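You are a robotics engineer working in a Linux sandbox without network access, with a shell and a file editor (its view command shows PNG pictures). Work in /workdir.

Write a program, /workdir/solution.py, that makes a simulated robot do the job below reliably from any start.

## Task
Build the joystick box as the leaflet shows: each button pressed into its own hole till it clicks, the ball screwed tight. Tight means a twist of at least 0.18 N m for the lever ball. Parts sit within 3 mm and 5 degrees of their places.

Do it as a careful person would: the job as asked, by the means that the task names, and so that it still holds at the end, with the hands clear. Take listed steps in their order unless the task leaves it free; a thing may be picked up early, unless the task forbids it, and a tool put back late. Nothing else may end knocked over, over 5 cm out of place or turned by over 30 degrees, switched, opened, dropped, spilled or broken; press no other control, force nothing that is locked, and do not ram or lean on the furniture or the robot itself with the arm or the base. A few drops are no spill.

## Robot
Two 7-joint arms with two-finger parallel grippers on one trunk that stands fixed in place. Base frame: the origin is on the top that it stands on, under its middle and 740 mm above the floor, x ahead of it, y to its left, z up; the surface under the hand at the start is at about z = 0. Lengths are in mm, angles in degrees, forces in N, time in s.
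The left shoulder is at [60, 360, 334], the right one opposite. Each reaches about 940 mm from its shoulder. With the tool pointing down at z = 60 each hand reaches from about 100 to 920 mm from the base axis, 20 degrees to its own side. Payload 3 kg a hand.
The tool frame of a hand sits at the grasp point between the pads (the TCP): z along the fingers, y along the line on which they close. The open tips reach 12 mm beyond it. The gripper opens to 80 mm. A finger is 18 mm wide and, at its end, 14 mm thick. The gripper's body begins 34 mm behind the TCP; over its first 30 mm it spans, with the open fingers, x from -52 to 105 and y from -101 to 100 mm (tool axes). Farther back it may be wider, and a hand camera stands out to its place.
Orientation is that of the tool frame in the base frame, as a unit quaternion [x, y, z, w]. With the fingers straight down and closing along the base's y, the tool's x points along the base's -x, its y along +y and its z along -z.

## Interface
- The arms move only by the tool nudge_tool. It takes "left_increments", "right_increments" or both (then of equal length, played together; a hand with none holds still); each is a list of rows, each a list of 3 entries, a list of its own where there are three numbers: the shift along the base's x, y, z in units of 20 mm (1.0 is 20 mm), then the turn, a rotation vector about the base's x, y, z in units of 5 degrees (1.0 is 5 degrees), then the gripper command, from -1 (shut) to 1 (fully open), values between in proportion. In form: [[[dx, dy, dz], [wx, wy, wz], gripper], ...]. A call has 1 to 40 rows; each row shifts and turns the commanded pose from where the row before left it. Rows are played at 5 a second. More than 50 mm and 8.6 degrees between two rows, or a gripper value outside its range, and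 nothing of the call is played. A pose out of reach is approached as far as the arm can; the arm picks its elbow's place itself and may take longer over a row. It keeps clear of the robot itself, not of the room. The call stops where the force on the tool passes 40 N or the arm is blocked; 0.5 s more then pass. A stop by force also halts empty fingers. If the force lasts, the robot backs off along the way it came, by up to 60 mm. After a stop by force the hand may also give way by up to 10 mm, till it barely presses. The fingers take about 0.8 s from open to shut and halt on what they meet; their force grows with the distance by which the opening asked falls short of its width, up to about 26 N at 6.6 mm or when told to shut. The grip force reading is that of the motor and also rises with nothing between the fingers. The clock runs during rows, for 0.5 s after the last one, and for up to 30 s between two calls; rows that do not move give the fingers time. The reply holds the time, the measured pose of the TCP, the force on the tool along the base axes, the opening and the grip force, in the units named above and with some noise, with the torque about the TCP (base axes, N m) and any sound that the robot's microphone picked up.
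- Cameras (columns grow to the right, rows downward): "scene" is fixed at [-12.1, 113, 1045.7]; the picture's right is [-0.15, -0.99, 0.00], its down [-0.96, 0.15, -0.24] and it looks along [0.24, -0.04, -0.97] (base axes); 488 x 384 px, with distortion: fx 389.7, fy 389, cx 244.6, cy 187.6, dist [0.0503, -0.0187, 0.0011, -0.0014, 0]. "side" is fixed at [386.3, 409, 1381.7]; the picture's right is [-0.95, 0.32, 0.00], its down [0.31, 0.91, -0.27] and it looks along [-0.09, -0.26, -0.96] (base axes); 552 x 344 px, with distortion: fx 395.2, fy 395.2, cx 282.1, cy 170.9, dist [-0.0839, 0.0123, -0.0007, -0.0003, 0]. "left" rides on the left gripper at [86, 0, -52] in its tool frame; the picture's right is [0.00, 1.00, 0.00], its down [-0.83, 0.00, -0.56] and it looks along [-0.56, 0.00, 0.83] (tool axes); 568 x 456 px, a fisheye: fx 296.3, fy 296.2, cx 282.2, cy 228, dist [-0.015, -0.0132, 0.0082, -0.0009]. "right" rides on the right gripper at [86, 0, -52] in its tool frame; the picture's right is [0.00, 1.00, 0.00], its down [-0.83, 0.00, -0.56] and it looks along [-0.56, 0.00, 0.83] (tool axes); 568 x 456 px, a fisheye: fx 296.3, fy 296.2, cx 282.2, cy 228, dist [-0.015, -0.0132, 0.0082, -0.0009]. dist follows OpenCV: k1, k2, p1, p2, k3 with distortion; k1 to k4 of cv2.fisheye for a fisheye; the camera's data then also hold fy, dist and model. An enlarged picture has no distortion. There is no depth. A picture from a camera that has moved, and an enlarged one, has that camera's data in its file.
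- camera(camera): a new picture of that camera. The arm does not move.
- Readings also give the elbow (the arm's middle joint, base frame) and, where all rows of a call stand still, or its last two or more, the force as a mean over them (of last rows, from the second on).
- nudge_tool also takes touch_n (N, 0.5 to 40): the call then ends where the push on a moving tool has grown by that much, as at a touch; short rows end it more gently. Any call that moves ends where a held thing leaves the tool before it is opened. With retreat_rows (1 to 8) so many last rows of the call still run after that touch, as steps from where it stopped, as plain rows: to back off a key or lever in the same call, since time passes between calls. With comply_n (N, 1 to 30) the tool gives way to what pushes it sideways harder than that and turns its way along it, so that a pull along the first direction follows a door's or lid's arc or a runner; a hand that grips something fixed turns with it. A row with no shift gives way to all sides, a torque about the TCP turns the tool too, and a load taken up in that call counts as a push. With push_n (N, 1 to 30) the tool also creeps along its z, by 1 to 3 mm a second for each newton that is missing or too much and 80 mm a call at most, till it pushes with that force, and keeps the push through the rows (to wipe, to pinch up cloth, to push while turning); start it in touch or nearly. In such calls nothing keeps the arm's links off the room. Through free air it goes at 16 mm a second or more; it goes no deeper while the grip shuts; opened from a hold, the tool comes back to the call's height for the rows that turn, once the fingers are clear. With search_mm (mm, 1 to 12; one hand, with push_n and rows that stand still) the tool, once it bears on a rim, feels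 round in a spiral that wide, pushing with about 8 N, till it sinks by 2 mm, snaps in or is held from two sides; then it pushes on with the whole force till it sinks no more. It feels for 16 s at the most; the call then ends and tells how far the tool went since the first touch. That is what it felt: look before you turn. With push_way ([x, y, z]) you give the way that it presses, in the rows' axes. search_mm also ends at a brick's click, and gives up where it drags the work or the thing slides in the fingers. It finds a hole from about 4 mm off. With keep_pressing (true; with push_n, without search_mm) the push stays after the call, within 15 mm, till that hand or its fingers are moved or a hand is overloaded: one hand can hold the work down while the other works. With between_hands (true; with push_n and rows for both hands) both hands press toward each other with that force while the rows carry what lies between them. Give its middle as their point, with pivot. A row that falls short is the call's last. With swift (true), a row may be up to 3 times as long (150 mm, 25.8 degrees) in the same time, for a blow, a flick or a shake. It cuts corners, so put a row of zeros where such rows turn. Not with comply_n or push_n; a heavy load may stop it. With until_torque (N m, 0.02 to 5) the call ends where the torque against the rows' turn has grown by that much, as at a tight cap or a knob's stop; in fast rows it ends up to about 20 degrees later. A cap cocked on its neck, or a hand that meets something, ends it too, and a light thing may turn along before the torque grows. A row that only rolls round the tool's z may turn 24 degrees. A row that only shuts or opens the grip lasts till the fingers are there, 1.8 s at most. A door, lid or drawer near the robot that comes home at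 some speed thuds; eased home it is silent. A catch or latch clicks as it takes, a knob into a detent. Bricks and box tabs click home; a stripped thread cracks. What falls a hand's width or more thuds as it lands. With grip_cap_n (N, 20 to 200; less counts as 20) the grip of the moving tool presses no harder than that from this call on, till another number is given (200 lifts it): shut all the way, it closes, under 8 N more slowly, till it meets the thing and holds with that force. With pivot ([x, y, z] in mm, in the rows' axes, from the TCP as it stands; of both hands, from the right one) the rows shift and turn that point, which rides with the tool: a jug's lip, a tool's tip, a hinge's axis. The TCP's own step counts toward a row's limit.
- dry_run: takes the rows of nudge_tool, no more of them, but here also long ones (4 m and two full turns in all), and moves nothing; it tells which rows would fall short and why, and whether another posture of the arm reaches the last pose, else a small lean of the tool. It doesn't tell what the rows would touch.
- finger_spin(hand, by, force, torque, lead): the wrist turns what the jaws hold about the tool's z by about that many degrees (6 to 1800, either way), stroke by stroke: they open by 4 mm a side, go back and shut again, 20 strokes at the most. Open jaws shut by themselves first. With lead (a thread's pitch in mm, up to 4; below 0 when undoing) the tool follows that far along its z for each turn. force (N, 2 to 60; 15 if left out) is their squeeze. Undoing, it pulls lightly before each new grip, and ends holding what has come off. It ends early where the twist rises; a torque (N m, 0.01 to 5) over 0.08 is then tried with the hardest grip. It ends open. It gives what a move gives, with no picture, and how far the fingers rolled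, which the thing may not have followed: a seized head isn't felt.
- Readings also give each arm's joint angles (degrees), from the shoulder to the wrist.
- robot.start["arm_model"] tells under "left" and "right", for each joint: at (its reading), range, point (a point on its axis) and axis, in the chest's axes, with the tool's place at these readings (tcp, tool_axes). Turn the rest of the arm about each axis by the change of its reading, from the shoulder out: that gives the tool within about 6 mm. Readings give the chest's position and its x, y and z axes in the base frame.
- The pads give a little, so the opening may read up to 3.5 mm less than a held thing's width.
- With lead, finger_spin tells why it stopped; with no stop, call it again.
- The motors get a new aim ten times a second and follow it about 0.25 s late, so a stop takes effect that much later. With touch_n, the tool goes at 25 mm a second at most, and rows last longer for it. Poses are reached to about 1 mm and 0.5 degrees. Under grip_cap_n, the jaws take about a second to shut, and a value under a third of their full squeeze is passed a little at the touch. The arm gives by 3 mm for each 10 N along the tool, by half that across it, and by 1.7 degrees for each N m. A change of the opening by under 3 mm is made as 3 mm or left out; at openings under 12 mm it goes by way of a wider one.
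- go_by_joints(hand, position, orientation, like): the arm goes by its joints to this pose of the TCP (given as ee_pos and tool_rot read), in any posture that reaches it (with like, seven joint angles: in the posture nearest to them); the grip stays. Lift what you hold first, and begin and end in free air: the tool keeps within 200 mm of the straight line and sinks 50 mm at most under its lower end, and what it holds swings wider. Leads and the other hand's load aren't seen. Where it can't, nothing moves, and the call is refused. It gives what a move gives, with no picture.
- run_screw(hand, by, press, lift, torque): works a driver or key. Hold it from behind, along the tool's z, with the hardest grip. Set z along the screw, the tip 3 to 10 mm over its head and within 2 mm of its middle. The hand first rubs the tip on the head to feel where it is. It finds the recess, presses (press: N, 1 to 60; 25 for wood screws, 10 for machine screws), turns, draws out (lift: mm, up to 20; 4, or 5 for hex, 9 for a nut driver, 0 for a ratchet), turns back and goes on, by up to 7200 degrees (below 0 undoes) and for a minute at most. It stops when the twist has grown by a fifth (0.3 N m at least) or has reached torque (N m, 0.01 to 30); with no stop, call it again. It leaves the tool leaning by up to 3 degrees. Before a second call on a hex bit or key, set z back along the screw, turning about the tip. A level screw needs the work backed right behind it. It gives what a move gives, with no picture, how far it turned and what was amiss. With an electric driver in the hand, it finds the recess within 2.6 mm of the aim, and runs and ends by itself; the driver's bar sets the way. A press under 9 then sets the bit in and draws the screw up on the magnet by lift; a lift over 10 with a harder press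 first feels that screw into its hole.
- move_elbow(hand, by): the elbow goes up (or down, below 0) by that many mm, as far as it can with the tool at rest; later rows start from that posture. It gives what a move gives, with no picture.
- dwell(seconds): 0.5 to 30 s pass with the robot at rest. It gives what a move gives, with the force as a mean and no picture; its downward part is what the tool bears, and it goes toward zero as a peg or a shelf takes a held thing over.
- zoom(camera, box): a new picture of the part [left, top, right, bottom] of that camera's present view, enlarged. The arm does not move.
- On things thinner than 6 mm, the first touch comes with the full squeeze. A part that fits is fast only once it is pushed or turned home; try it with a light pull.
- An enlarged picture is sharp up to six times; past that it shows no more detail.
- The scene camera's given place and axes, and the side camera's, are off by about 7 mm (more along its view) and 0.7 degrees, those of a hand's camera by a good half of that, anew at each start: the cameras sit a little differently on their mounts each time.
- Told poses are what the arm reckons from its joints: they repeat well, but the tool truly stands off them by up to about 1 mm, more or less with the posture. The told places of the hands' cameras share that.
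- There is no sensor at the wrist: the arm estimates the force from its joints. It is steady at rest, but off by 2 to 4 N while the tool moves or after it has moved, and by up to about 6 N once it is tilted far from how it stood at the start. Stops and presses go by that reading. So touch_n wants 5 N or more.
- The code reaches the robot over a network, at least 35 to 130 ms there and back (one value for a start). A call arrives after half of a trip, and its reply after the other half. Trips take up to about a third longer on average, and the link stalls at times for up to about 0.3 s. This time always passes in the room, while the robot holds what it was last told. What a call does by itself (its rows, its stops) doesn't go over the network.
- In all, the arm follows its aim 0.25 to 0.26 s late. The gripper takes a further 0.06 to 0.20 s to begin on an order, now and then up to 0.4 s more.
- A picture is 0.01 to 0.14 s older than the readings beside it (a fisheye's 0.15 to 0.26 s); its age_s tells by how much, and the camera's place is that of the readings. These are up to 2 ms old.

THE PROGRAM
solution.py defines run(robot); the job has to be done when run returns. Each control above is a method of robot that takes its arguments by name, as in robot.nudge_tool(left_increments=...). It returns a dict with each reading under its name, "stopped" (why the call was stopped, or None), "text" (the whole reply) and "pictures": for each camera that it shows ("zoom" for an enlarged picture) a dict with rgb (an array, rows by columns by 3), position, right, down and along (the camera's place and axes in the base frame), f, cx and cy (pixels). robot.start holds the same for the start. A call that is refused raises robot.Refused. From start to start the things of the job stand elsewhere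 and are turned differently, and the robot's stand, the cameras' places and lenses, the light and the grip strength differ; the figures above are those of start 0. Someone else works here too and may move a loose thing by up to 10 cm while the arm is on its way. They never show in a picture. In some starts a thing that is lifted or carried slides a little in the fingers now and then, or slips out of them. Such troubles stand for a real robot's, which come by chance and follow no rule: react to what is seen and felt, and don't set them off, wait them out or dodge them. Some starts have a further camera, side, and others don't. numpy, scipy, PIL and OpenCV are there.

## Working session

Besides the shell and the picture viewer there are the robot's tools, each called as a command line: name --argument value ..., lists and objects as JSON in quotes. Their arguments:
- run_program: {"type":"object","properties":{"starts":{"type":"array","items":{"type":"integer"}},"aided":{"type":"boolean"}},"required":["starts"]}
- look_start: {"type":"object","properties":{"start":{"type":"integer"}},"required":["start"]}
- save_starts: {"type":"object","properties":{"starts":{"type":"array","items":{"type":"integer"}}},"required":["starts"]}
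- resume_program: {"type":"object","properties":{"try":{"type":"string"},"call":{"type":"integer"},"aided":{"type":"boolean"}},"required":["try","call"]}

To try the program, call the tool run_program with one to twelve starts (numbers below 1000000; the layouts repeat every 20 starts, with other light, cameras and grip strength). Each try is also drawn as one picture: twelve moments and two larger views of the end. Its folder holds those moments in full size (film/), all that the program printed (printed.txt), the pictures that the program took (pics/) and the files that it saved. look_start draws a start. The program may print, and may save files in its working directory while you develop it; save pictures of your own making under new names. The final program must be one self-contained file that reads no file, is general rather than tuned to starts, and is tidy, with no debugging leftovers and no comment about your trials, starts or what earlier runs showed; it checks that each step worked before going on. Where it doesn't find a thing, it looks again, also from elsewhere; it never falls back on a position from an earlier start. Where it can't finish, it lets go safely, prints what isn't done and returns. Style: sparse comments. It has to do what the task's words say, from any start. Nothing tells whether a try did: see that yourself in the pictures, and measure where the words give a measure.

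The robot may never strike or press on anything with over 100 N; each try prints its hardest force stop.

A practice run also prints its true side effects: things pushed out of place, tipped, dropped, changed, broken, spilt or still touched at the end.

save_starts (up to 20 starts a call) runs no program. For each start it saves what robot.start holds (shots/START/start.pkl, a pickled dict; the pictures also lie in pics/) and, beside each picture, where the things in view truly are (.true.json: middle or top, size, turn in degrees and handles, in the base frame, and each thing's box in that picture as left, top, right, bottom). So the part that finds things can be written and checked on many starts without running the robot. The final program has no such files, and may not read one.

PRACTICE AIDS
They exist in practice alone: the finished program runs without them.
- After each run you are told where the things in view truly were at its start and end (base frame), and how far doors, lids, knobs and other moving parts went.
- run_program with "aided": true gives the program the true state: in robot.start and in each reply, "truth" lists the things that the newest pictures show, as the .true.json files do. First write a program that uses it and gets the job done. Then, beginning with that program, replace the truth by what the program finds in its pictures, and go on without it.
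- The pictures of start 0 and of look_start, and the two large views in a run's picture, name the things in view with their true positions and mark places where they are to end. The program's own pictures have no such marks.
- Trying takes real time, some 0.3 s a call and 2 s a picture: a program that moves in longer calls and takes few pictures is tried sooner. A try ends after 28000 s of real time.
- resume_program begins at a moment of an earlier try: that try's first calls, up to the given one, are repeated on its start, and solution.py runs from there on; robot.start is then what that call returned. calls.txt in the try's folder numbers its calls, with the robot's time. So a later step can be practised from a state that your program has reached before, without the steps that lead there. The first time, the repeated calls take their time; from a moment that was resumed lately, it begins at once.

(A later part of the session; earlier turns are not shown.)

```bash
cd /workdir && ls && wc -l src/*.py
```

```text
my
pics
runs
shots
solution.py
src
start0
   94 src/a_head.py
  145 src/b_shapes.py
  189 src/c_view.py
  305 src/d_scene.py
  222 src/e_arm.py
  255 src/f_plan.py
  428 src/g_job.py
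 1638 total
```

```bash
cd /workdir && cat src/a_head.py src/b_shapes.py src/c_view.py
```

```text
"""Assembles the joystick box: eight buttons, then sleeve, dust washer and lever ball."""
from contextlib import suppress
from dataclasses import dataclass
from functools import lru_cache
from itertools import islice, product

import cv2
import numpy as np
from scipy.ndimage import gaussian_filter1d
from scipy.spatial.transform import Rotation

UP = np.array([0.0, 0.0, 1.0])
TOOL_DOWN = np.diag([-1.0, 1.0, -1.0])
CAMERA_PLACE = np.array([86.0, 0.0, -52.0])
CAMERA_AXES = np.array([[0, 1, 0], [-0.8267, 0, -0.5626], [-0.5626, 0, 0.8267]]).T

# The kit, in mm. Places on the case are from the middle of its top.
BOARD_TOP, CASE_TOP = 9.0, 59.0
BOARD_HALF, CASE_HALF = np.array([150.0, 400.0]), np.array([85.0, 140.0])
SHAFT, SHAFT_HEIGHT = np.array([-12.0, 88.0, 0.0]), 41.0
HOLES = {"teal": (58, 44), "purple": (58, 4),
         "red": (4, -4), "yellow": (16, -46), "green": (12, -88),
         "blue": (-40, -4), "white": (-28, -46), "orange": (-32, -88)}
SMALL_BUTTONS = ("teal", "purple")
STEPS = [*HOLES, "sleeve", "washer", "ball"]


class Trouble(Exception):
    """A step did not go as planned."""


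class Blocked(Trouble):
    """An arm cannot get where it should."""


def unit(v):
    return v / (np.linalg.norm(v, axis=-1, keepdims=True) + 1e-12)


def turn(vector):
    return Rotation.from_rotvec(vector, degrees=True).as_matrix()


def turn_between(first, second):
    return Rotation.from_matrix(second @ first.T).as_rotvec(degrees=True)


def angle(a, b):
    return np.degrees(np.arccos(np.clip(unit(a) @ unit(b), -1, 1)))


def swing(a, b):
    """Rotation vector of the shortest turn from direction a to direction b."""
    return unit(np.cross(a, b)) * angle(a, b)


def wrap(degrees):
    return (degrees + 180) % 360 - 180


def heading(v):
    return np.degrees(np.arctan2(v[1], v[0]))


def tool_axes(yaw, pitch=0.0):
    return turn(UP * yaw) @ turn([0, pitch, 0]) @ TOOL_DOWN


@dataclass
class Pose:
    p: np.ndarray
    R: np.ndarray

    def __matmul__(self, other):
        return Pose(self.out(other.p), self.R @ other.R)

    def inverse(self):
        return Pose(-self.p @ self.R, self.R.T)

    def out(self, points):
        return np.asarray(points) @ self.R.T + self.p

    def into(self, points):
        return (np.asarray(points) - self.p) @ self.R

    def shifted(self, shift):
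        return Pose(self.p + shift, self.R)

    def nudged(self, change):
        return Pose(self.p + change[:3], turn(change[3:]) @ self.R)

    @property
    def axis(self):
        return self.R[:, 2]


def circle(centre, radius, count):
    """Points and tangents of a circle about the z axis."""
    a = np.linspace(0, 2 * np.pi, count, endpoint=False)
    radial = np.c_[np.cos(a), np.sin(a), 0 * a]
    return np.hstack([centre + radius * radial, np.cross(UP, radial)])


def segment(start, end, spacing):
    start, end = np.asarray(start, float), np.asarray(end, float)
    count = max(1, round(np.linalg.norm(end - start) / spacing))
    points = start + (np.arange(count)[:, None] + 0.5) / count * (end - start)
    return np.hstack([points, np.tile(unit(end - start), (count, 1))])


def rectangle(half, spacing, middle=(0, 0)):
    corners = np.array([[1, 1, 0], [-1, 1, 0], [-1, -1, 0], [1, -1, 0]]) * [*half, 0] + [*middle, 0]
    return np.vstack([segment(corners[i - 1], corners[i], spacing) for i in range(4)])


def box_gap(points, low, high):
    beyond = np.maximum(np.subtract(low, points), points - high)
    return np.linalg.norm(np.maximum(beyond, 0), axis=-1) + np.minimum(beyond.max(-1), 0)


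def cylinder_gap(points, radius, low, high):
    flat = np.stack([np.hypot(points[..., 0], points[..., 1]), points[..., 2]], -1)
    return box_gap(flat, [-radius, low], [radius, high])


def box_hides(frame, low, high, eye, points):
    eye = frame.into(eye)
    ray = frame.into(points) - eye + 1e-9
    a, b = (low - eye) / ray, (high - eye) / ray
    enter, leave = np.minimum(a, b).max(-1), np.maximum(a, b).min(-1)
    return (enter < leave) & (enter < 1) & (leave > 0)


class Turned:
    """A part that is round about its z axis, given as (height, radius) corners from foot to top."""

    def __init__(self, corners, bore=0.0, creases=(0, 1)):
        self.corners = np.array(corners, float)
        self.half_height = self.corners[-1, 0] / 2
        self.corners[:, 0] -= self.half_height
        self.radius, self.bore = self.corners[:, 1].max(), bore
        self.half_size = np.array([self.radius, self.radius, self.half_height])
        closed = np.vstack([[-self.half_height, 0], self.corners, [self.half_height, 0]])
        normals = np.diff(closed, axis=0)[:, ::-1] * [-1, 1]
        self.rims = [(circle(UP * z, r, max(24, round(2.5 * r))), None if i in creases else normals[i:i + 2])
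                     for i, (z, r) in enumerate(self.corners)]
        self.rims += [(circle(UP * z, bore, 24), None) for z in self.corners[[0, -1], 0] if bore]
        levels = np.r_[self.corners[:, 0], np.linspace(-self.half_height, self.half_height, 7)[1:-1]]
        self.skin = np.vstack([circle(UP * z, np.interp(z, *self.corners.T), 24) for z in levels])[:, :3]

    def contours(self, eye):
        lines = []
        for rim, normals in self.rims:
            if normals is not None:
                sight = eye - rim[:, :3]
                facing = np.c_[sight[:, 2], (sight * np.cross(rim[:, 3:], UP)).sum(1)] @ normals.T
                rim = rim[facing.prod(1) < 0]
            lines.append(rim)
        for (z0, r0), (z1, r1) in zip(self.corners, self.corners[1:]):
            if r0 == r1 < np.hypot(*eye[:2]):
                aside = np.degrees(np.arccos(r0 / np.hypot(*eye[:2])))
                for bearing in heading(eye) + np.array([aside, -aside]):
                    point = turn(UP * bearing)[:, 0] * r0
                    lines.append(segment(point + UP * z0, point + UP * z1, 2))
        return lines

    def outline(self, eye):
        """The edges seen from eye, as points and tangents."""
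        edges = np.vstack(self.contours(eye))
        points = edges[:, None, :3]
        probes = points + unit(eye - points) * np.geomspace(0.5, 45, 22)[:, None]
        r = np.hypot(probes[..., 0], probes[..., 1])
        solid = (r < np.interp(probes[..., 2], *self.corners.T, left=0, right=0) - 0.12) & (r > self.bore + 0.12)
        return edges[~solid.any(1)]


class Ball(Turned):
    """A sphere with a flat foot and a threaded hole in it."""

    def __init__(self, radius, foot):
        z = np.linspace(-foot, radius, 12)
        super().__init__(np.c_[z + foot, np.sqrt(radius ** 2 - z ** 2)])
        self.middle = UP * (foot - self.half_height)
        self.radius = radius

    def contours(self, eye):
        sight = eye - self.middle
        back = self.radius ** 2 / np.linalg.norm(sight)
        ring = circle(UP * back, np.sqrt(self.radius ** 2 - back ** 2), 90)
        facing = turn(swing(UP, sight))
        ring = np.hstack([ring[:, :3] @ facing.T + self.middle, ring[:, 3:] @ facing.T])
        foot = [circle(-UP * self.half_height, r, 16) for r in (self.corners[0, 1], 3) if eye[2] < -self.half_height]
        return [ring[ring[:, 2] > -self.half_height], *foot]


def button(hole):
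    body, flange, cap = hole - 0.3, hole + 1.9, hole - 2.7
    return Turned([(0, body - 1.2), (2, body), (20, body), (20.01, flange), (25.4, flange), (26.1, flange - 0.6),
                   (26.11, cap), (28.2, cap), (29.3, cap - 1.1), (30, 1)], creases=(0, 2, 3, 6))


def hole_radius(name):
    return 12.0 if name in SMALL_BUTTONS else 15.0


SHAPES = {name: button(hole_radius(name)) for name in HOLES}
SHAPES["sleeve"] = Turned([(0, 7), (32, 7)], bore=5)
SHAPES["washer"] = Turned([(0, 18.85), (2, 18.85)], bore=7.65)
SHAPES["ball"] = Ball(17.5, 15.5)

BADGE, BADGE_RADIUS = np.array([31.5, 68.7, 0.0]), 8.6
LEAFLET_SLOPE, LEAFLET_LENGTH, LEAFLET_HALF_WIDTH = turn([0, -60, 0]), 308.0, 210.5
PANEL_MIDDLE, PANEL_HALF = (51.0, -135.2), np.array([34.2, 56.8])


def case_edges(filled=()):
    holes = [circle(np.r_[place, 0], hole_radius(name), 32) for name, place in HOLES.items()
             if name not in filled]
    return np.vstack([rectangle(CASE_HALF, 5), circle(BADGE, BADGE_RADIUS, 32), *holes])


def on_leaflet(edges):
    """From the sheet's plane (x up the slope, y across) to the frame at the leaflet's foot."""
    return (edges.reshape(-1, 3) @ LEAFLET_SLOPE.T).reshape(edges.shape)


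def hand_boxes(opening):
    """The hand in the tool frame: two pads, their stems, the body and the camera."""
    half = opening / 2
    finger = [((-9, half, -9), (9, half + 14, 12)), ((-10, half + 2, -20), (10, half + 26, -4)),
              ((-10, half + 12, -34), (10, half + 40, -14))]
    boxes = [(np.minimum(np.multiply(a, m), np.multiply(b, m)), np.maximum(np.multiply(a, m), np.multiply(b, m)))
             for a, b in finger for m in ((1, 1, 1), (1, -1, 1))]
    body = [((-24, -102, -110), (24, 102, -34)), ((-32, -60, -105), (32, 60, -50)),
            ((-52, -20, -86), (-24, 20, -43))]
    return boxes + [tuple(np.array(box, float)) for box in body]


CAMERA_BOXES = [((68, -16, -72), (105, 16, -34)), ((24, -12, -90), (80, 12, -60))]


def tones(light):
    """Brightness and two colour differences, with colour counting for more than shade."""
    mix = np.float32([[0.33, 0.33, 0.33], [1.2, -1.2, 0], [0, -1.2, 1.2]])
    return (light + 0.001) ** 0.35 @ mix.T


class View:
    """A picture of a hand camera, with the pose of the tool that carried it."""

    def __init__(self, picture, tcp, mount, opening):
        self.rgb = picture["rgb"]
        self.light = cv2.GaussianBlur((self.rgb / np.float32(255)) ** 2.2, (0, 0), 0.9)
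        self.focal = np.array([picture["f"], picture.get("fy", picture["f"])])
        self.centre = np.array([picture["cx"], picture["cy"]])
        self.dist = picture["dist"] if picture.get("model") == "fisheye" else None
        told = np.array([picture["right"], picture["down"], picture["along"]]).T
        self.tool = Pose(tcp, Rotation.from_matrix(told @ CAMERA_AXES.T).as_matrix())
        self.screens = [(self.tool, low - 0.7, high + 0.7) for low, high in hand_boxes(opening)]
        self.set_mount(mount)

    def set_mount(self, mount):
        self.eye = self.tool @ Pose(CAMERA_PLACE, CAMERA_AXES).nudged(mount)

    def project(self, points):
        q = self.eye.into(points)
        if self.dist is None:
            flat = q[..., :2] / np.maximum(q[..., 2:], 1e-3)
        else:
            r = np.linalg.norm(q[..., :2], axis=-1, keepdims=True) + 1e-9
            theta = np.minimum(np.arctan2(r, q[..., 2:]), 1.4)
            bend = 1 + sum(k * theta ** (2 * i + 2) for i, k in enumerate(self.dist))
            flat = q[..., :2] / r * theta * bend
        return flat * self.focal + self.centre

    def scale(self, point):
        """Pixels to the millimetre at a point."""
        depth = self.eye.into(point)
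        return self.focal[0] / max(depth[2] if self.dist is None else np.linalg.norm(depth), 1)

    def sees(self, points, screens=()):
        pixels, size = self.project(points), np.array(self.rgb.shape[1::-1])
        seen = np.all((pixels >= 3) & (pixels <= size - 4), axis=-1)
        if self.dist is not None:
            seen &= np.linalg.norm(pixels - self.centre, axis=-1) < 0.51 * size[0]
        for screen in (*self.screens, *screens):
            seen &= ~box_hides(*screen, self.eye.p, points)
        return seen

    def sample(self, pixels):
        pixels = pixels.astype(np.float32)
        return cv2.remap(self.light, pixels[..., 0], pixels[..., 1], cv2.INTER_LINEAR,
                         borderMode=cv2.BORDER_REPLICATE)

    def colours(self, points):
        return self.sample(self.project(points)) ** (1 / 2.2)

    def edges_near(self, points, tangents, reach):
        """The strongest edge within reach mm across each point: pixel, normal and a weight from 0 to 1."""
        pixels = self.project(points)
        along = unit(self.project(points + 0.05 * tangents) - pixels)
        normal = np.c_[along[:, 1], -along[:, 0]]
        span = max(1.5, reach * self.scale(points.mean(0)))
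        steps = np.arange(-np.ceil(span) - 3, np.ceil(span) + 3.1, 0.5)
        line = pixels[:, None] + normal[:, None] * steps[:, None]
        lines = np.array([self.sample(line + along[:, None] * side) for side in (-3, -1, 1, 3)])
        profile = lines.mean(0)
        slopes = gaussian_filter1d(tones(lines), 1.5, axis=2, order=1)
        slope = np.linalg.norm(slopes.mean(0), axis=-1)
        grain = np.sqrt(slopes.var(0).sum(-1).mean(1, keepdims=True))
        inner = slope[:, 1:-1]
        peaks = (inner >= slope[:, :-2]) & (inner >= slope[:, 2:]) & (np.abs(steps[1:-1]) <= span)
        strength = peaks * inner ** 4 / (inner ** 4 + (1.8 * grain) ** 4 + 0.002 ** 4)
        best = (strength * inner ** 0.5 * np.exp(-(steps[1:-1] / span) ** 2)).argmax(1)
        # Blur mixes light, so an edge is placed in linear light.
        rise = (gaussian_filter1d(profile, 1.0, axis=1, order=1) ** 2).sum(-1) ** 2 + 1e-30
        offset = steps[best + 1]
        for _ in range(2):
            pull = rise * np.exp(-((steps - offset[:, None]) / 1.5) ** 2)
            offset = np.clip(pull @ steps / pull.sum(1), steps[best + 1] - 1.5, steps[best + 1] + 1.5)
        return pixels + normal * offset[:, None], normal, strength[np.arange(len(best)), best]


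class Match:
    """Edges of a model, paired with those found in a view."""

    def __init__(self, view, pose, edges, reach, screens=()):
        seen = view.sees(pose.out(edges[:, :3]), screens)
        self.view, self.points, self.share = view, edges[seen, :3], seen.mean()
        self.found, self.normal, self.weight = np.zeros((0, 2)), np.zeros((0, 2)), np.zeros(0)
        self.scale = view.scale(pose.p)
        if seen.any():
            self.found, self.normal, self.weight = view.edges_near(
                pose.out(self.points), edges[seen, 3:] @ pose.R.T, reach)

    def misses(self, pose):
        """How far each edge lies off, in mm."""
        return ((self.view.project(pose.out(self.points)) - self.found) * self.normal).sum(1) / self.scale

    def support(self, pose, within):
        return (self.weight * np.exp(-(self.misses(pose) / within) ** 2)).sum() / (len(self.weight) + 8)


def robust_step(misses, weight, doubts, x, reach):
    """Moves x so that the misses shrink, outliers aside, and the doubts (in sigmas) stay small."""
    def both(x):
        return np.concatenate([misses(x), doubts(x)])

    value = both(x)
    slopes = np.array([both(x + 0.02 * e) - value for e in np.eye(len(x))]).T / 0.02
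    step, count = np.zeros(len(x)), len(weight)
    for _ in range(6):
        left = (value + slopes @ step)[:count]
        trust = weight / (1 + (3 * left / reach) ** 2) ** 2 / (0.3 + reach / 2) ** 2
        weighted = slopes.T * np.r_[trust, np.ones(len(value) - count)]
        step = np.linalg.solve(weighted @ slopes + 1e-4 * np.eye(len(x)), -weighted @ value)
    return x + step


def level_pose(x):
    return Pose(np.array(x[:3], float), turn(UP * x[3]))


def fit_level(views, edges, pose, reaches, screens=(), leeway=0.3):
    """Fits a flat model that lies level, about at the given height. Gives its pose and the support for it."""
    x = np.r_[pose.p, heading(pose.R[:, 0])]
    for reach in reaches:
        matches = [Match(view, level_pose(x), edges, reach, screens) for view in views]
        x = robust_step(lambda x: np.concatenate([m.misses(level_pose(x)) for m in matches]),
                        np.concatenate([m.weight for m in matches]),
                        lambda x: [(x[2] - pose.p[2]) / leeway], x, reach)
    return level_pose(x), max(m.support(level_pose(x), reaches[-1]) for m in matches)


def ground_grid(height, step):
    x, y = np.meshgrid(np.arange(0, 700, step), np.arange(-700, 800, step), indexing="ij")
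    return np.stack([x, y, np.full(x.shape, height)], -1).astype(float)


def find_case(view, filled=(), leeway=0.3):
    """Matches a sketch of the case's top at every heading and fits the best guesses."""
    step, half = 4, 44
    grid = ground_grid(CASE_TOP, step)
    seen = view.sees(grid)
    colour = view.colours(grid)
    colour /= np.median(colour[seen], axis=0)
    darkness = 1 - np.minimum(colour.mean(-1), 1)
    violet = np.clip((colour[..., 2] - colour[..., 1]) / (colour.mean(-1) + 0.1), -0.5, 0.3)
    image = np.dstack([darkness, 2 * violet]) * seen[..., None]
    image = cv2.copyMakeBorder(image.astype(np.float32), *[half] * 4, cv2.BORDER_CONSTANT)
    span = np.arange(-half, half + 1) * step
    flat = np.dstack(np.meshgrid(span, span, indexing="ij"))
    guesses = []
    for yaw in range(-90, 90, 4):
        outside = box_gap(flat @ turn(UP * yaw)[:2, :2], -CASE_HALF, CASE_HALF)
        sketch = 1.0 * ((outside > -40) & (outside < 0)) - 1.3 * ((outside >= 0) & (outside < 22))
        score = cv2.matchTemplate(image, np.dstack([sketch] * 2).astype(np.float32), cv2.TM_CCORR)
        guesses.append((score.max(), yaw, grid[np.unravel_index(score.argmax(), score.shape)]))
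    guesses.sort(key=lambda guess: -guess[0])
    fits = [fit_level([view], case_edges(filled), Pose(place, turn(UP * (yaw + flip))),
                      (14, 10, 6, 4, 2.5, 2), leeway=leeway)
            for _, yaw, place in guesses[:3] for flip in (0, 180)]
    return max(fits, key=lambda fit: fit[1])


def fit_mount(views):
    """Finds how a camera sits on its hand, from views of the case from several sides."""
    for view in views:
        view.set_mount(np.zeros(6))
    seen = [find_case(view, leeway=10)[0] for view in views]
    system = np.vstack([*(np.hstack([np.eye(3), -view.tool.R]) for view in views), np.eye(6)[2]])
    start = np.linalg.lstsq(system, np.r_[np.concatenate([case.p for case in seen]), CASE_TOP])[0]
    x = np.r_[start[:3], heading(seen[0].R[:, 0]), start[3:], np.zeros(3)]

    def mounted(x):
        for view in views:
            view.set_mount(x[4:])
        return level_pose(x)

    def misses(x):
        pose = mounted(x)
        return np.concatenate([m.misses(pose) for m in matches])

    for reach in (8, 5, 3, 2, 1.2, 1.0):
        matches = [Match(view, mounted(x), case_edges(), reach) for view in views]
        x = robust_step(misses, np.concatenate([m.weight for m in matches]),
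                        lambda x: np.r_[(x[2] - CASE_TOP) / 0.3, x[4:7] / 10, x[7:]], x, reach)
    return x[4:], mounted(x), [m.support(level_pose(x), 1.0) for m in matches]
```

```bash
cd /workdir && cat src/d_scene.py
```

```text
ORIGIN = Pose(np.zeros(3), np.eye(3))
SHOULDERS = {"left": np.array([60.0, 360.0, 334.0]), "right": np.array([60.0, -360.0, 334.0])}
MAST_BOXES = [((-200, -26, 95), (88, 26, 130)), ((-200, -30, 95), (20, 30, 2000))]
WASHER_REST = 21.0
# The room, from the middle of the board.
SIDE_WALLS, FAR_WALL, DOOR_KNOB = 636.0, 362.0, ((318, -425, 155), (400, -357, 390))
HUES = {"red": (-15, 10), "ball": (-15, 10), "orange": (10, 25), "wood": (25, 38), "yellow": (38, 65),
        "green": (95, 155), "teal": (155, 203), "blue": (205, 240), "purple": (242, 300)}
LOOKALIKES = {"red": "ball", "ball": "red", "white": "washer", "washer": "white"}


class Scene:
    """What is known of the workplace."""

    def __init__(self):
        self.case = self.board = self.leaflet = self.rest = None
        self.loose = {}
        self.fitted = []

    def seat(self, name):
        """Where a part's middle belongs."""
        if name in HOLES:
            return self.case.out([*HOLES[name], -5.0])
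        above = 32.0 if name == "ball" else 0.0
        return self.case.out(SHAFT + UP * (above + SHAPES[name].half_height))

    def floor_gap(self, points):
        """How far each point is from the table, the board, the washer's rest and the top of the case."""
        gaps = [points[..., 2], box_gap(self.board.into(points), [*-BOARD_HALF, -30], [*BOARD_HALF, 0]),
                box_gap(self.case.into(points), [*-CASE_HALF, -60], [*CASE_HALF, 0])]
        if self.rest is not None:
            frame, half = self.rest
            gaps.append(box_gap(frame.into(points), [*-half, 0], [*half, 14]))
        return np.min(gaps, axis=0)

    def leaflet_gap(self, points):
        return box_gap(self.leaflet.into(points) @ LEAFLET_SLOPE, [0, -LEAFLET_HALF_WIDTH, -300],
                       [LEAFLET_LENGTH, LEAFLET_HALF_WIDTH, 0])

    def ground_gap(self, points):
        """How far each point is from all that a part can rest on."""
        gap = np.minimum(self.floor_gap(points), self.leaflet_gap(points))
        if points[..., 2].max() > CASE_TOP - 5:
            for name in HOLES:
                hole = self.case.into(points) - [*HOLES[name], 0]
                if name in self.fitted:
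                    gap = np.minimum(gap, cylinder_gap(hole, hole_radius(name) + 2, -5, 6))
                    gap = np.minimum(gap, cylinder_gap(hole, hole_radius(name) - 3, -5, 9.5))
                else:
                    gap = np.maximum(gap, hole_radius(name) - np.hypot(hole[..., 0], hole[..., 1]))
        return gap

    def is_over_case(self, points):
        return np.all(np.abs(self.case.into(points)[..., :2]) < CASE_HALF, axis=-1)

    def floor(self, points):
        is_over_board = np.all(np.abs(self.board.into(points)[..., :2]) < BOARD_HALF, axis=-1)
        return np.where(self.is_over_case(points), self.case.p[2], self.board.p[2] * is_over_board)

    def is_flat(self, near, radius):
        rings = np.vstack([circle(near, r, 16) for r in (radius, radius / 2)])[:, :3]
        rings[:, 2] = self.floor(near) + 5
        return np.abs(self.ground_gap(rings) - 5).max() < 0.1

    def is_over_rest(self, point):
        return self.rest is not None and np.all(np.abs(self.rest[0].into(point)[:2]) < self.rest[1] + [25, 0])

    def gap(self, points, without=None):
        """How far each point is from all that stands on the table, and from the walls."""
        on_case, on_board = self.case.into(points), self.board.into(points)
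        lever = (18, 0, 66) if "ball" in self.fitted else (7, 0, SHAFT_HEIGHT)
        gaps = [self.leaflet_gap(points),
                SIDE_WALLS - np.abs(on_board[..., 1]), FAR_WALL - on_board[..., 0], box_gap(on_board, *DOOR_KNOB),
                box_gap(on_case, [*-CASE_HALF, -60], [*CASE_HALF, -2]),
                cylinder_gap(on_case - SHAFT, *lever),
                cylinder_gap(points, 50, 0, 95),
                *(box_gap(points, *box) for box in MAST_BOXES),
                *(cylinder_gap(points - shoulder, 87, -400, 60) for shoulder in SHOULDERS.values())]
        if self.rest is not None and without != "washer":
            frame, half = self.rest
            gaps.append(box_gap(frame.into(points), [-half[0], -8, 0], [half[0], 8, 25]))
        placed = {name: Pose(self.seat(name), np.eye(3)) for name in self.fitted if name in HOLES}
        for name, pose in {**self.loose, **placed}.items():
            if name != without:
                shape = SHAPES[name]
                gaps.append(cylinder_gap(pose.into(points), shape.radius, -shape.half_height, shape.half_height))
        return np.min(gaps, axis=0)

    def can_rest(self, name, pose):
        shape = SHAPES[name]
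        if abs(pose.axis[2]) > 0.999:
            foot = self.ground_gap(pose.out(shape.skin * [0.8, 0.8, 1])).min()
            below = self.ground_gap(pose.p - UP * (shape.half_height - 4))
            return foot > -2 and (below < 6 or name == "washer")
        return abs(pose.axis[2]) < 0.3 or (pose.axis[2] < 0.99 and not self.is_flat(pose.p, shape.radius + 4))

    def screens(self):
        return [(self.case, np.r_[-CASE_HALF, -50], np.r_[CASE_HALF, -0.1])]

    def resting(self, name, near, sight, axis):
        """The pose of a part with this axis that rests on the ground, on the line of sight through near."""
        pose = Pose(near, turn(swing(UP, axis + [1e-6, 0, 0])))
        for _ in range(6):
            pose = pose.shifted(-sight / sight[2] * self.ground_gap(pose.out(SHAPES[name].skin)).min())
        return pose


def find_board(views, scene):
    start = Pose(np.r_[scene.case.p[:2], BOARD_TOP], scene.case.R)
    return fit_level(views, rectangle(BOARD_HALF, 12), start, (40, 20, 10, 5, 3, 2), scene.screens())


def find_leaflet(views, case):
    """Finds the leaflet by the dark panel in its lower right corner."""
    inner, outer = (on_leaflet(rectangle(PANEL_HALF + rim, 12, PANEL_MIDDLE))[:, :3] for rim in (-4, 4))
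    x, y = np.meshgrid(np.arange(100, 330, 4), np.arange(-300, 300, 4), indexing="ij")
    feet = np.c_[x.ravel(), y.ravel(), np.zeros(x.size)] + [*case.p[:2], 0]
    score = 0
    for view in views:
        dark, light = (view.colours(feet[:, None] + ring).mean(-1) for ring in (inner, outer))
        contrast = 1 - np.percentile(dark, 75, axis=1) / (np.percentile(light, 25, axis=1) + 0.01)
        score = score + np.maximum(contrast, 0) * view.sees(feet + inner.mean(0))
    sheet = rectangle((150.5, LEAFLET_HALF_WIDTH), 10, (156.5, 0))
    edges = on_leaflet(np.vstack([rectangle(PANEL_HALF, 3, PANEL_MIDDLE), sheet]))
    return fit_level(views, edges, Pose(feet[score.argmax()], np.eye(3)), (8, 6, 4, 3, 2))


def hue_and_saturation(colours):
    hsv = cv2.cvtColor(np.ascontiguousarray(colours, np.float32), cv2.COLOR_RGB2HSV)
    return (hsv[..., 0] + 40) % 360 - 40, hsv[..., 1], hsv[..., 2]


def has_colour(name, colours):
    """Which of these white-balanced colours suit a part."""
    hue, saturation, value = hue_and_saturation(colours)
    if name in HUES:
        return (hue > HUES[name][0]) & (hue < HUES[name][1]) & (saturation > 0.28)
    return value < 0.55 if name == "sleeve" else (saturation < 0.3) & (value > 0.45)


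def disc(radius):
    return cv2.getStructuringElement(cv2.MORPH_ELLIPSE, (2 * radius + 1,) * 2)


class GroundMap:
    """A wide view laid out on the table, to spot the loose parts in."""
    STEP = 2

    def __init__(self, view, scene):
        self.grid = grid = ground_grid(20, self.STEP)
        self.on_case = scene.is_over_case(grid)
        grid[self.on_case, 2] = CASE_TOP + 12
        sheet = Pose(scene.leaflet.p, scene.leaflet.R @ LEAFLET_SLOPE)
        screens = [(scene.case, np.r_[-CASE_HALF - 5, -52], np.r_[CASE_HALF + 5, 3]),
                   (scene.case, SHAFT - [7, 7, 0], SHAFT + [7, 7, SHAFT_HEIGHT]),
                   (sheet, np.array([8, -216, -300]), np.array([320, 216, 2])),
                   (ORIGIN, np.array([-60, -58, 0]), np.array([58, 58, 80])),
                   (ORIGIN, np.array([-60, -36, 60]), np.array([92, 36, 175]))]
        for shoulder in SHOULDERS.values():
            base = Pose(shoulder * [1, 1, 0], np.eye(3))
            screens += [(base, np.array([-160, -104, 0]), np.array([45, 104, 30])),
                        (base, np.array([-160, -72, 0]), np.array([78, 72, 400]))]
        on_board = scene.board.into(grid)[..., :2]
        seen = view.sees(grid, screens) & np.all(np.abs(on_board) < [FAR_WALL - 5, SIDE_WALLS - 10], axis=-1)
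        self.open, self.on_case = seen & ~self.on_case, seen & self.on_case
        colours = view.colours(grid)
        self.white = np.median(colours[self.open], axis=0) if self.open.any() else np.ones(3)
        self.colours = colours / self.white
        self.steepness = unit(view.eye.p - grid)[..., 2]

    def likelihood(self, name, on_case=False):
        area = self.on_case if on_case else self.open
        _, saturation, value = hue_and_saturation(self.colours)
        if name == "sleeve":
            around = cv2.morphologyEx(value, cv2.MORPH_CLOSE, disc(9))
            return np.clip(2 - (2 if on_case else 2.5) * value / (around + 0.01), 0, 1) * (saturation < 0.45) * area
        if name in HUES or on_case:
            return (has_colour(name, self.colours) & (value > 0.5 * on_case) & area).astype(np.float32)
        other = cv2.dilate(((saturation > 0.55) | (value < 0.3) | ~self.open).astype(np.uint8), disc(3))
        slope = np.dstack(np.gradient(cv2.GaussianBlur(np.log(value + 0.05), (0, 0), 0.8)))
        slope *= ((other == 0) & (saturation < 0.3))[..., None] / np.hypot(0.03, np.linalg.norm(slope, axis=-1))[..., None]
        xx, xy, yy = (cv2.GaussianBlur(slope[..., i] * slope[..., j], (0, 0), 5) for i, j in ((0, 0), (0, 1), (1, 1)))
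        return 2.5 * (xx + yy - np.hypot(xx - yy, 2 * xy))

    def spots(self, name, steepness, on_case):
        """The likeliest places of a part among those seen at least that steeply."""
        radius = round(SHAPES[name].radius / self.STEP)
        kernel = disc(radius).astype(np.float32)
        score = cv2.filter2D(self.likelihood(name, on_case).astype(np.float32), -1, kernel / kernel.sum())
        score = cv2.GaussianBlur(score, (0, 0), radius / 3) * self.steepness ** 2
        spots = []
        while len(spots) < 4 and score.max() > (0.25 if name in ("white", "washer") else 0.12):
            row, column = np.unravel_index(score.argmax(), score.shape)
            spots.append((self.steepness[row, column], self.grid[row, column]))
            cv2.circle(score, (int(column), int(row)), 15, 0, -1)
        return [spot for seen, spot in spots if seen >= steepness]

    def find_rest(self):
        """The wooden rest of the washer, as a frame and half sizes."""
        wood = cv2.morphologyEx(self.likelihood("wood").astype(np.uint8), cv2.MORPH_CLOSE, disc(8))
        for contour in cv2.findContours(wood, cv2.RETR_EXTERNAL, cv2.CHAIN_APPROX_SIMPLE)[0]:
            flat = self.grid[contour[:, 0, 1], contour[:, 0, 0], :2].astype(np.float32)
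            middle, size, yaw = cv2.minAreaRect(flat)
            if 30 < min(size) < 55 and 55 < max(size) < 130:
                return Pose(np.r_[middle, 0], turn(UP * (yaw + 90 * (size[0] < size[1])))), np.sort(size)[::-1] / 2 + 2
        return None


def fit_part(view, name, start, reaches, doubts, screens=()):
    """Fits a part's outline to a view. Gives its pose and the support for it."""
    x = np.zeros(6)
    for reach in reaches:
        pose = start.nudged(x)
        match = Match(view, pose, SHAPES[name].outline(pose.into(view.eye.p)), reach, screens)
        x = robust_step(lambda x: match.misses(start.nudged(x)), match.weight,
                        lambda x: np.r_[doubts(start.nudged(x)), x[3:] @ start.axis, x[:3] / 30], x, reach)
    pose = start.nudged(x)
    return pose, match.support(pose, max(0.4, 1.6 / match.scale)) * min(1, match.share / 0.5)


def rough_scores(view, name, poses, reach, screens=()):
    """Slides the outline of each pose over the picture. Gives the best score and place of each."""
    if not poses:
        return []
    scale = view.scale(poses[0].p)
    image = cv2.GaussianBlur(tones(view.light), (0, 0), max(0.5, 0.35 * scale))
    slopes = np.stack(np.gradient(image, axis=(1, 0)), -1) * scale
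    span = np.arange(-reach, reach + 0.1, 1.0)
    moves = np.stack(np.meshgrid(span, span), -1).reshape(-1, 2) @ view.eye.R[:, :2].T
    sight = poses[0].p - view.eye.p
    moves -= moves[:, 2:] * sight / sight[2]
    results = []
    for pose in poses:
        edges = SHAPES[name].outline(pose.into(view.eye.p))
        edges = edges[view.sees(pose.out(edges[:, :3]), screens)]
        points = pose.out(edges[:, :3])
        pixels = view.project(points)
        along = unit(view.project(points + 0.05 * edges[:, 3:] @ pose.R.T) - pixels)
        at = pixels + (view.project(pose.p + moves) - view.project(pose.p))[:, None]
        at = np.clip(np.round(at).astype(int), 0, np.array(image.shape[1::-1]) - 1)
        slope = slopes[at[..., 1], at[..., 0]]
        across = ((slope[..., 0] * along[:, 1:] - slope[..., 1] * along[:, :1]) ** 2).sum(-1)
        score = (across ** 2 / ((slope ** 2).sum((-1, -2)) + 1e-9) / (across + 0.05 ** 2)).sum(1) / (len(edges) + 30)
        results.append((score.max(), pose.shifted(moves[score.argmax()])))
    return sorted(results, key=lambda result: -result[0])


def tilted(tilt, bearing):
    return turn(UP * bearing) @ turn([0, tilt, 0]) @ UP


def colour_share(view, name, pose, white):
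    """How much of what should show a part's colour does so."""
    shape = SHAPES[name]
    points = shape.skin * 0.85
    coloured = points[:, 2] > 4 if name in HOLES else np.ones(len(points), bool)
    if name in HOLES and unit(view.eye.p - pose.p) @ pose.axis < -0.5:
        points, coloured, name = points[points[:, 2] < -12] * 0.7, slice(None), "white"
    points = pose.out(points[coloured])
    points = points[view.sees(points)]
    return has_colour(name, view.colours(points[None]) / white).mean() if len(points) else 0.0


def resting_poses(scene, name, near, sight):
    """The ways in which a part can rest on the line of sight through near: level ones and tilted ones."""
    shape = SHAPES[name]
    flat = scene.is_flat(near, shape.radius + 15)
    bases = [scene.floor(near)] if flat or scene.is_over_case(near) else [0, BOARD_TOP]
    if name == "washer" and (scene.rest is None or scene.is_over_rest(near)):
        bases = [WASHER_REST] + bases * (scene.rest is None)
    level = [Pose(near + sight / sight[2] * (base + shape.half_height - near[2]), turn([flip, 0, 0]))
             for base in bases for flip in ((0, 180) if name in HOLES else (0,))]
    tilts = {"ball": [], "washer": [], "sleeve": [90]}.get(name, [83])
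    if not flat and name != "ball":
        tilts += [22] if name == "washer" else [22, 65]
        tilts += [10, 45, 110, 140] * bool(scene.is_over_case(near))
    return level, [scene.resting(name, near, sight, tilted(tilt, bearing))
                   for tilt in tilts for bearing in range(0, 360, 12)]


def examine(view, scene, name, near, white, reach=9, like=None):
    """The pose of a loose part that lies about at near, and the support for it."""
    shape = SHAPES[name]
    level, leaning = ([], []) if like else resting_poses(scene, name, near, unit(near - view.eye.p))
    starts = [like] if like else level
    starts = [pose for _, pose in rough_scores(view, name, starts, reach, scene.screens())]
    starts += [pose for _, pose in rough_scores(view, name, leaning, reach, scene.screens())[:4]]
    fits = [(0, starts[0])]
    for start in starts:
        is_level, flat = abs(start.axis[2]) > 0.999, scene.is_flat(start.p, shape.radius + 4)

        def doubts(pose):
            if is_level:
                return np.r_[(pose.p[2] - start.p[2]) / 0.3, (pose.axis - start.axis) / 0.005]
            return np.r_[scene.ground_gap(pose.out(shape.skin)).min() / 0.3,
                         (pose.axis - start.axis) / [0.2, 0.2, 0.01 if flat else 0.1]]

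        pose, support = fit_part(view, name, start, (2.5, 2, 1.5, 1, 0.7), doubts, scene.screens())
        support *= min(1, 0.5 + colour_share(view, name, pose, white))
        if scene.can_rest(name, pose):
            fits.append((support + (0.05 * pose.axis[2] if is_level else 0), pose))
    support, pose = max(fits, key=lambda fit: fit[0])
    return pose, support
```

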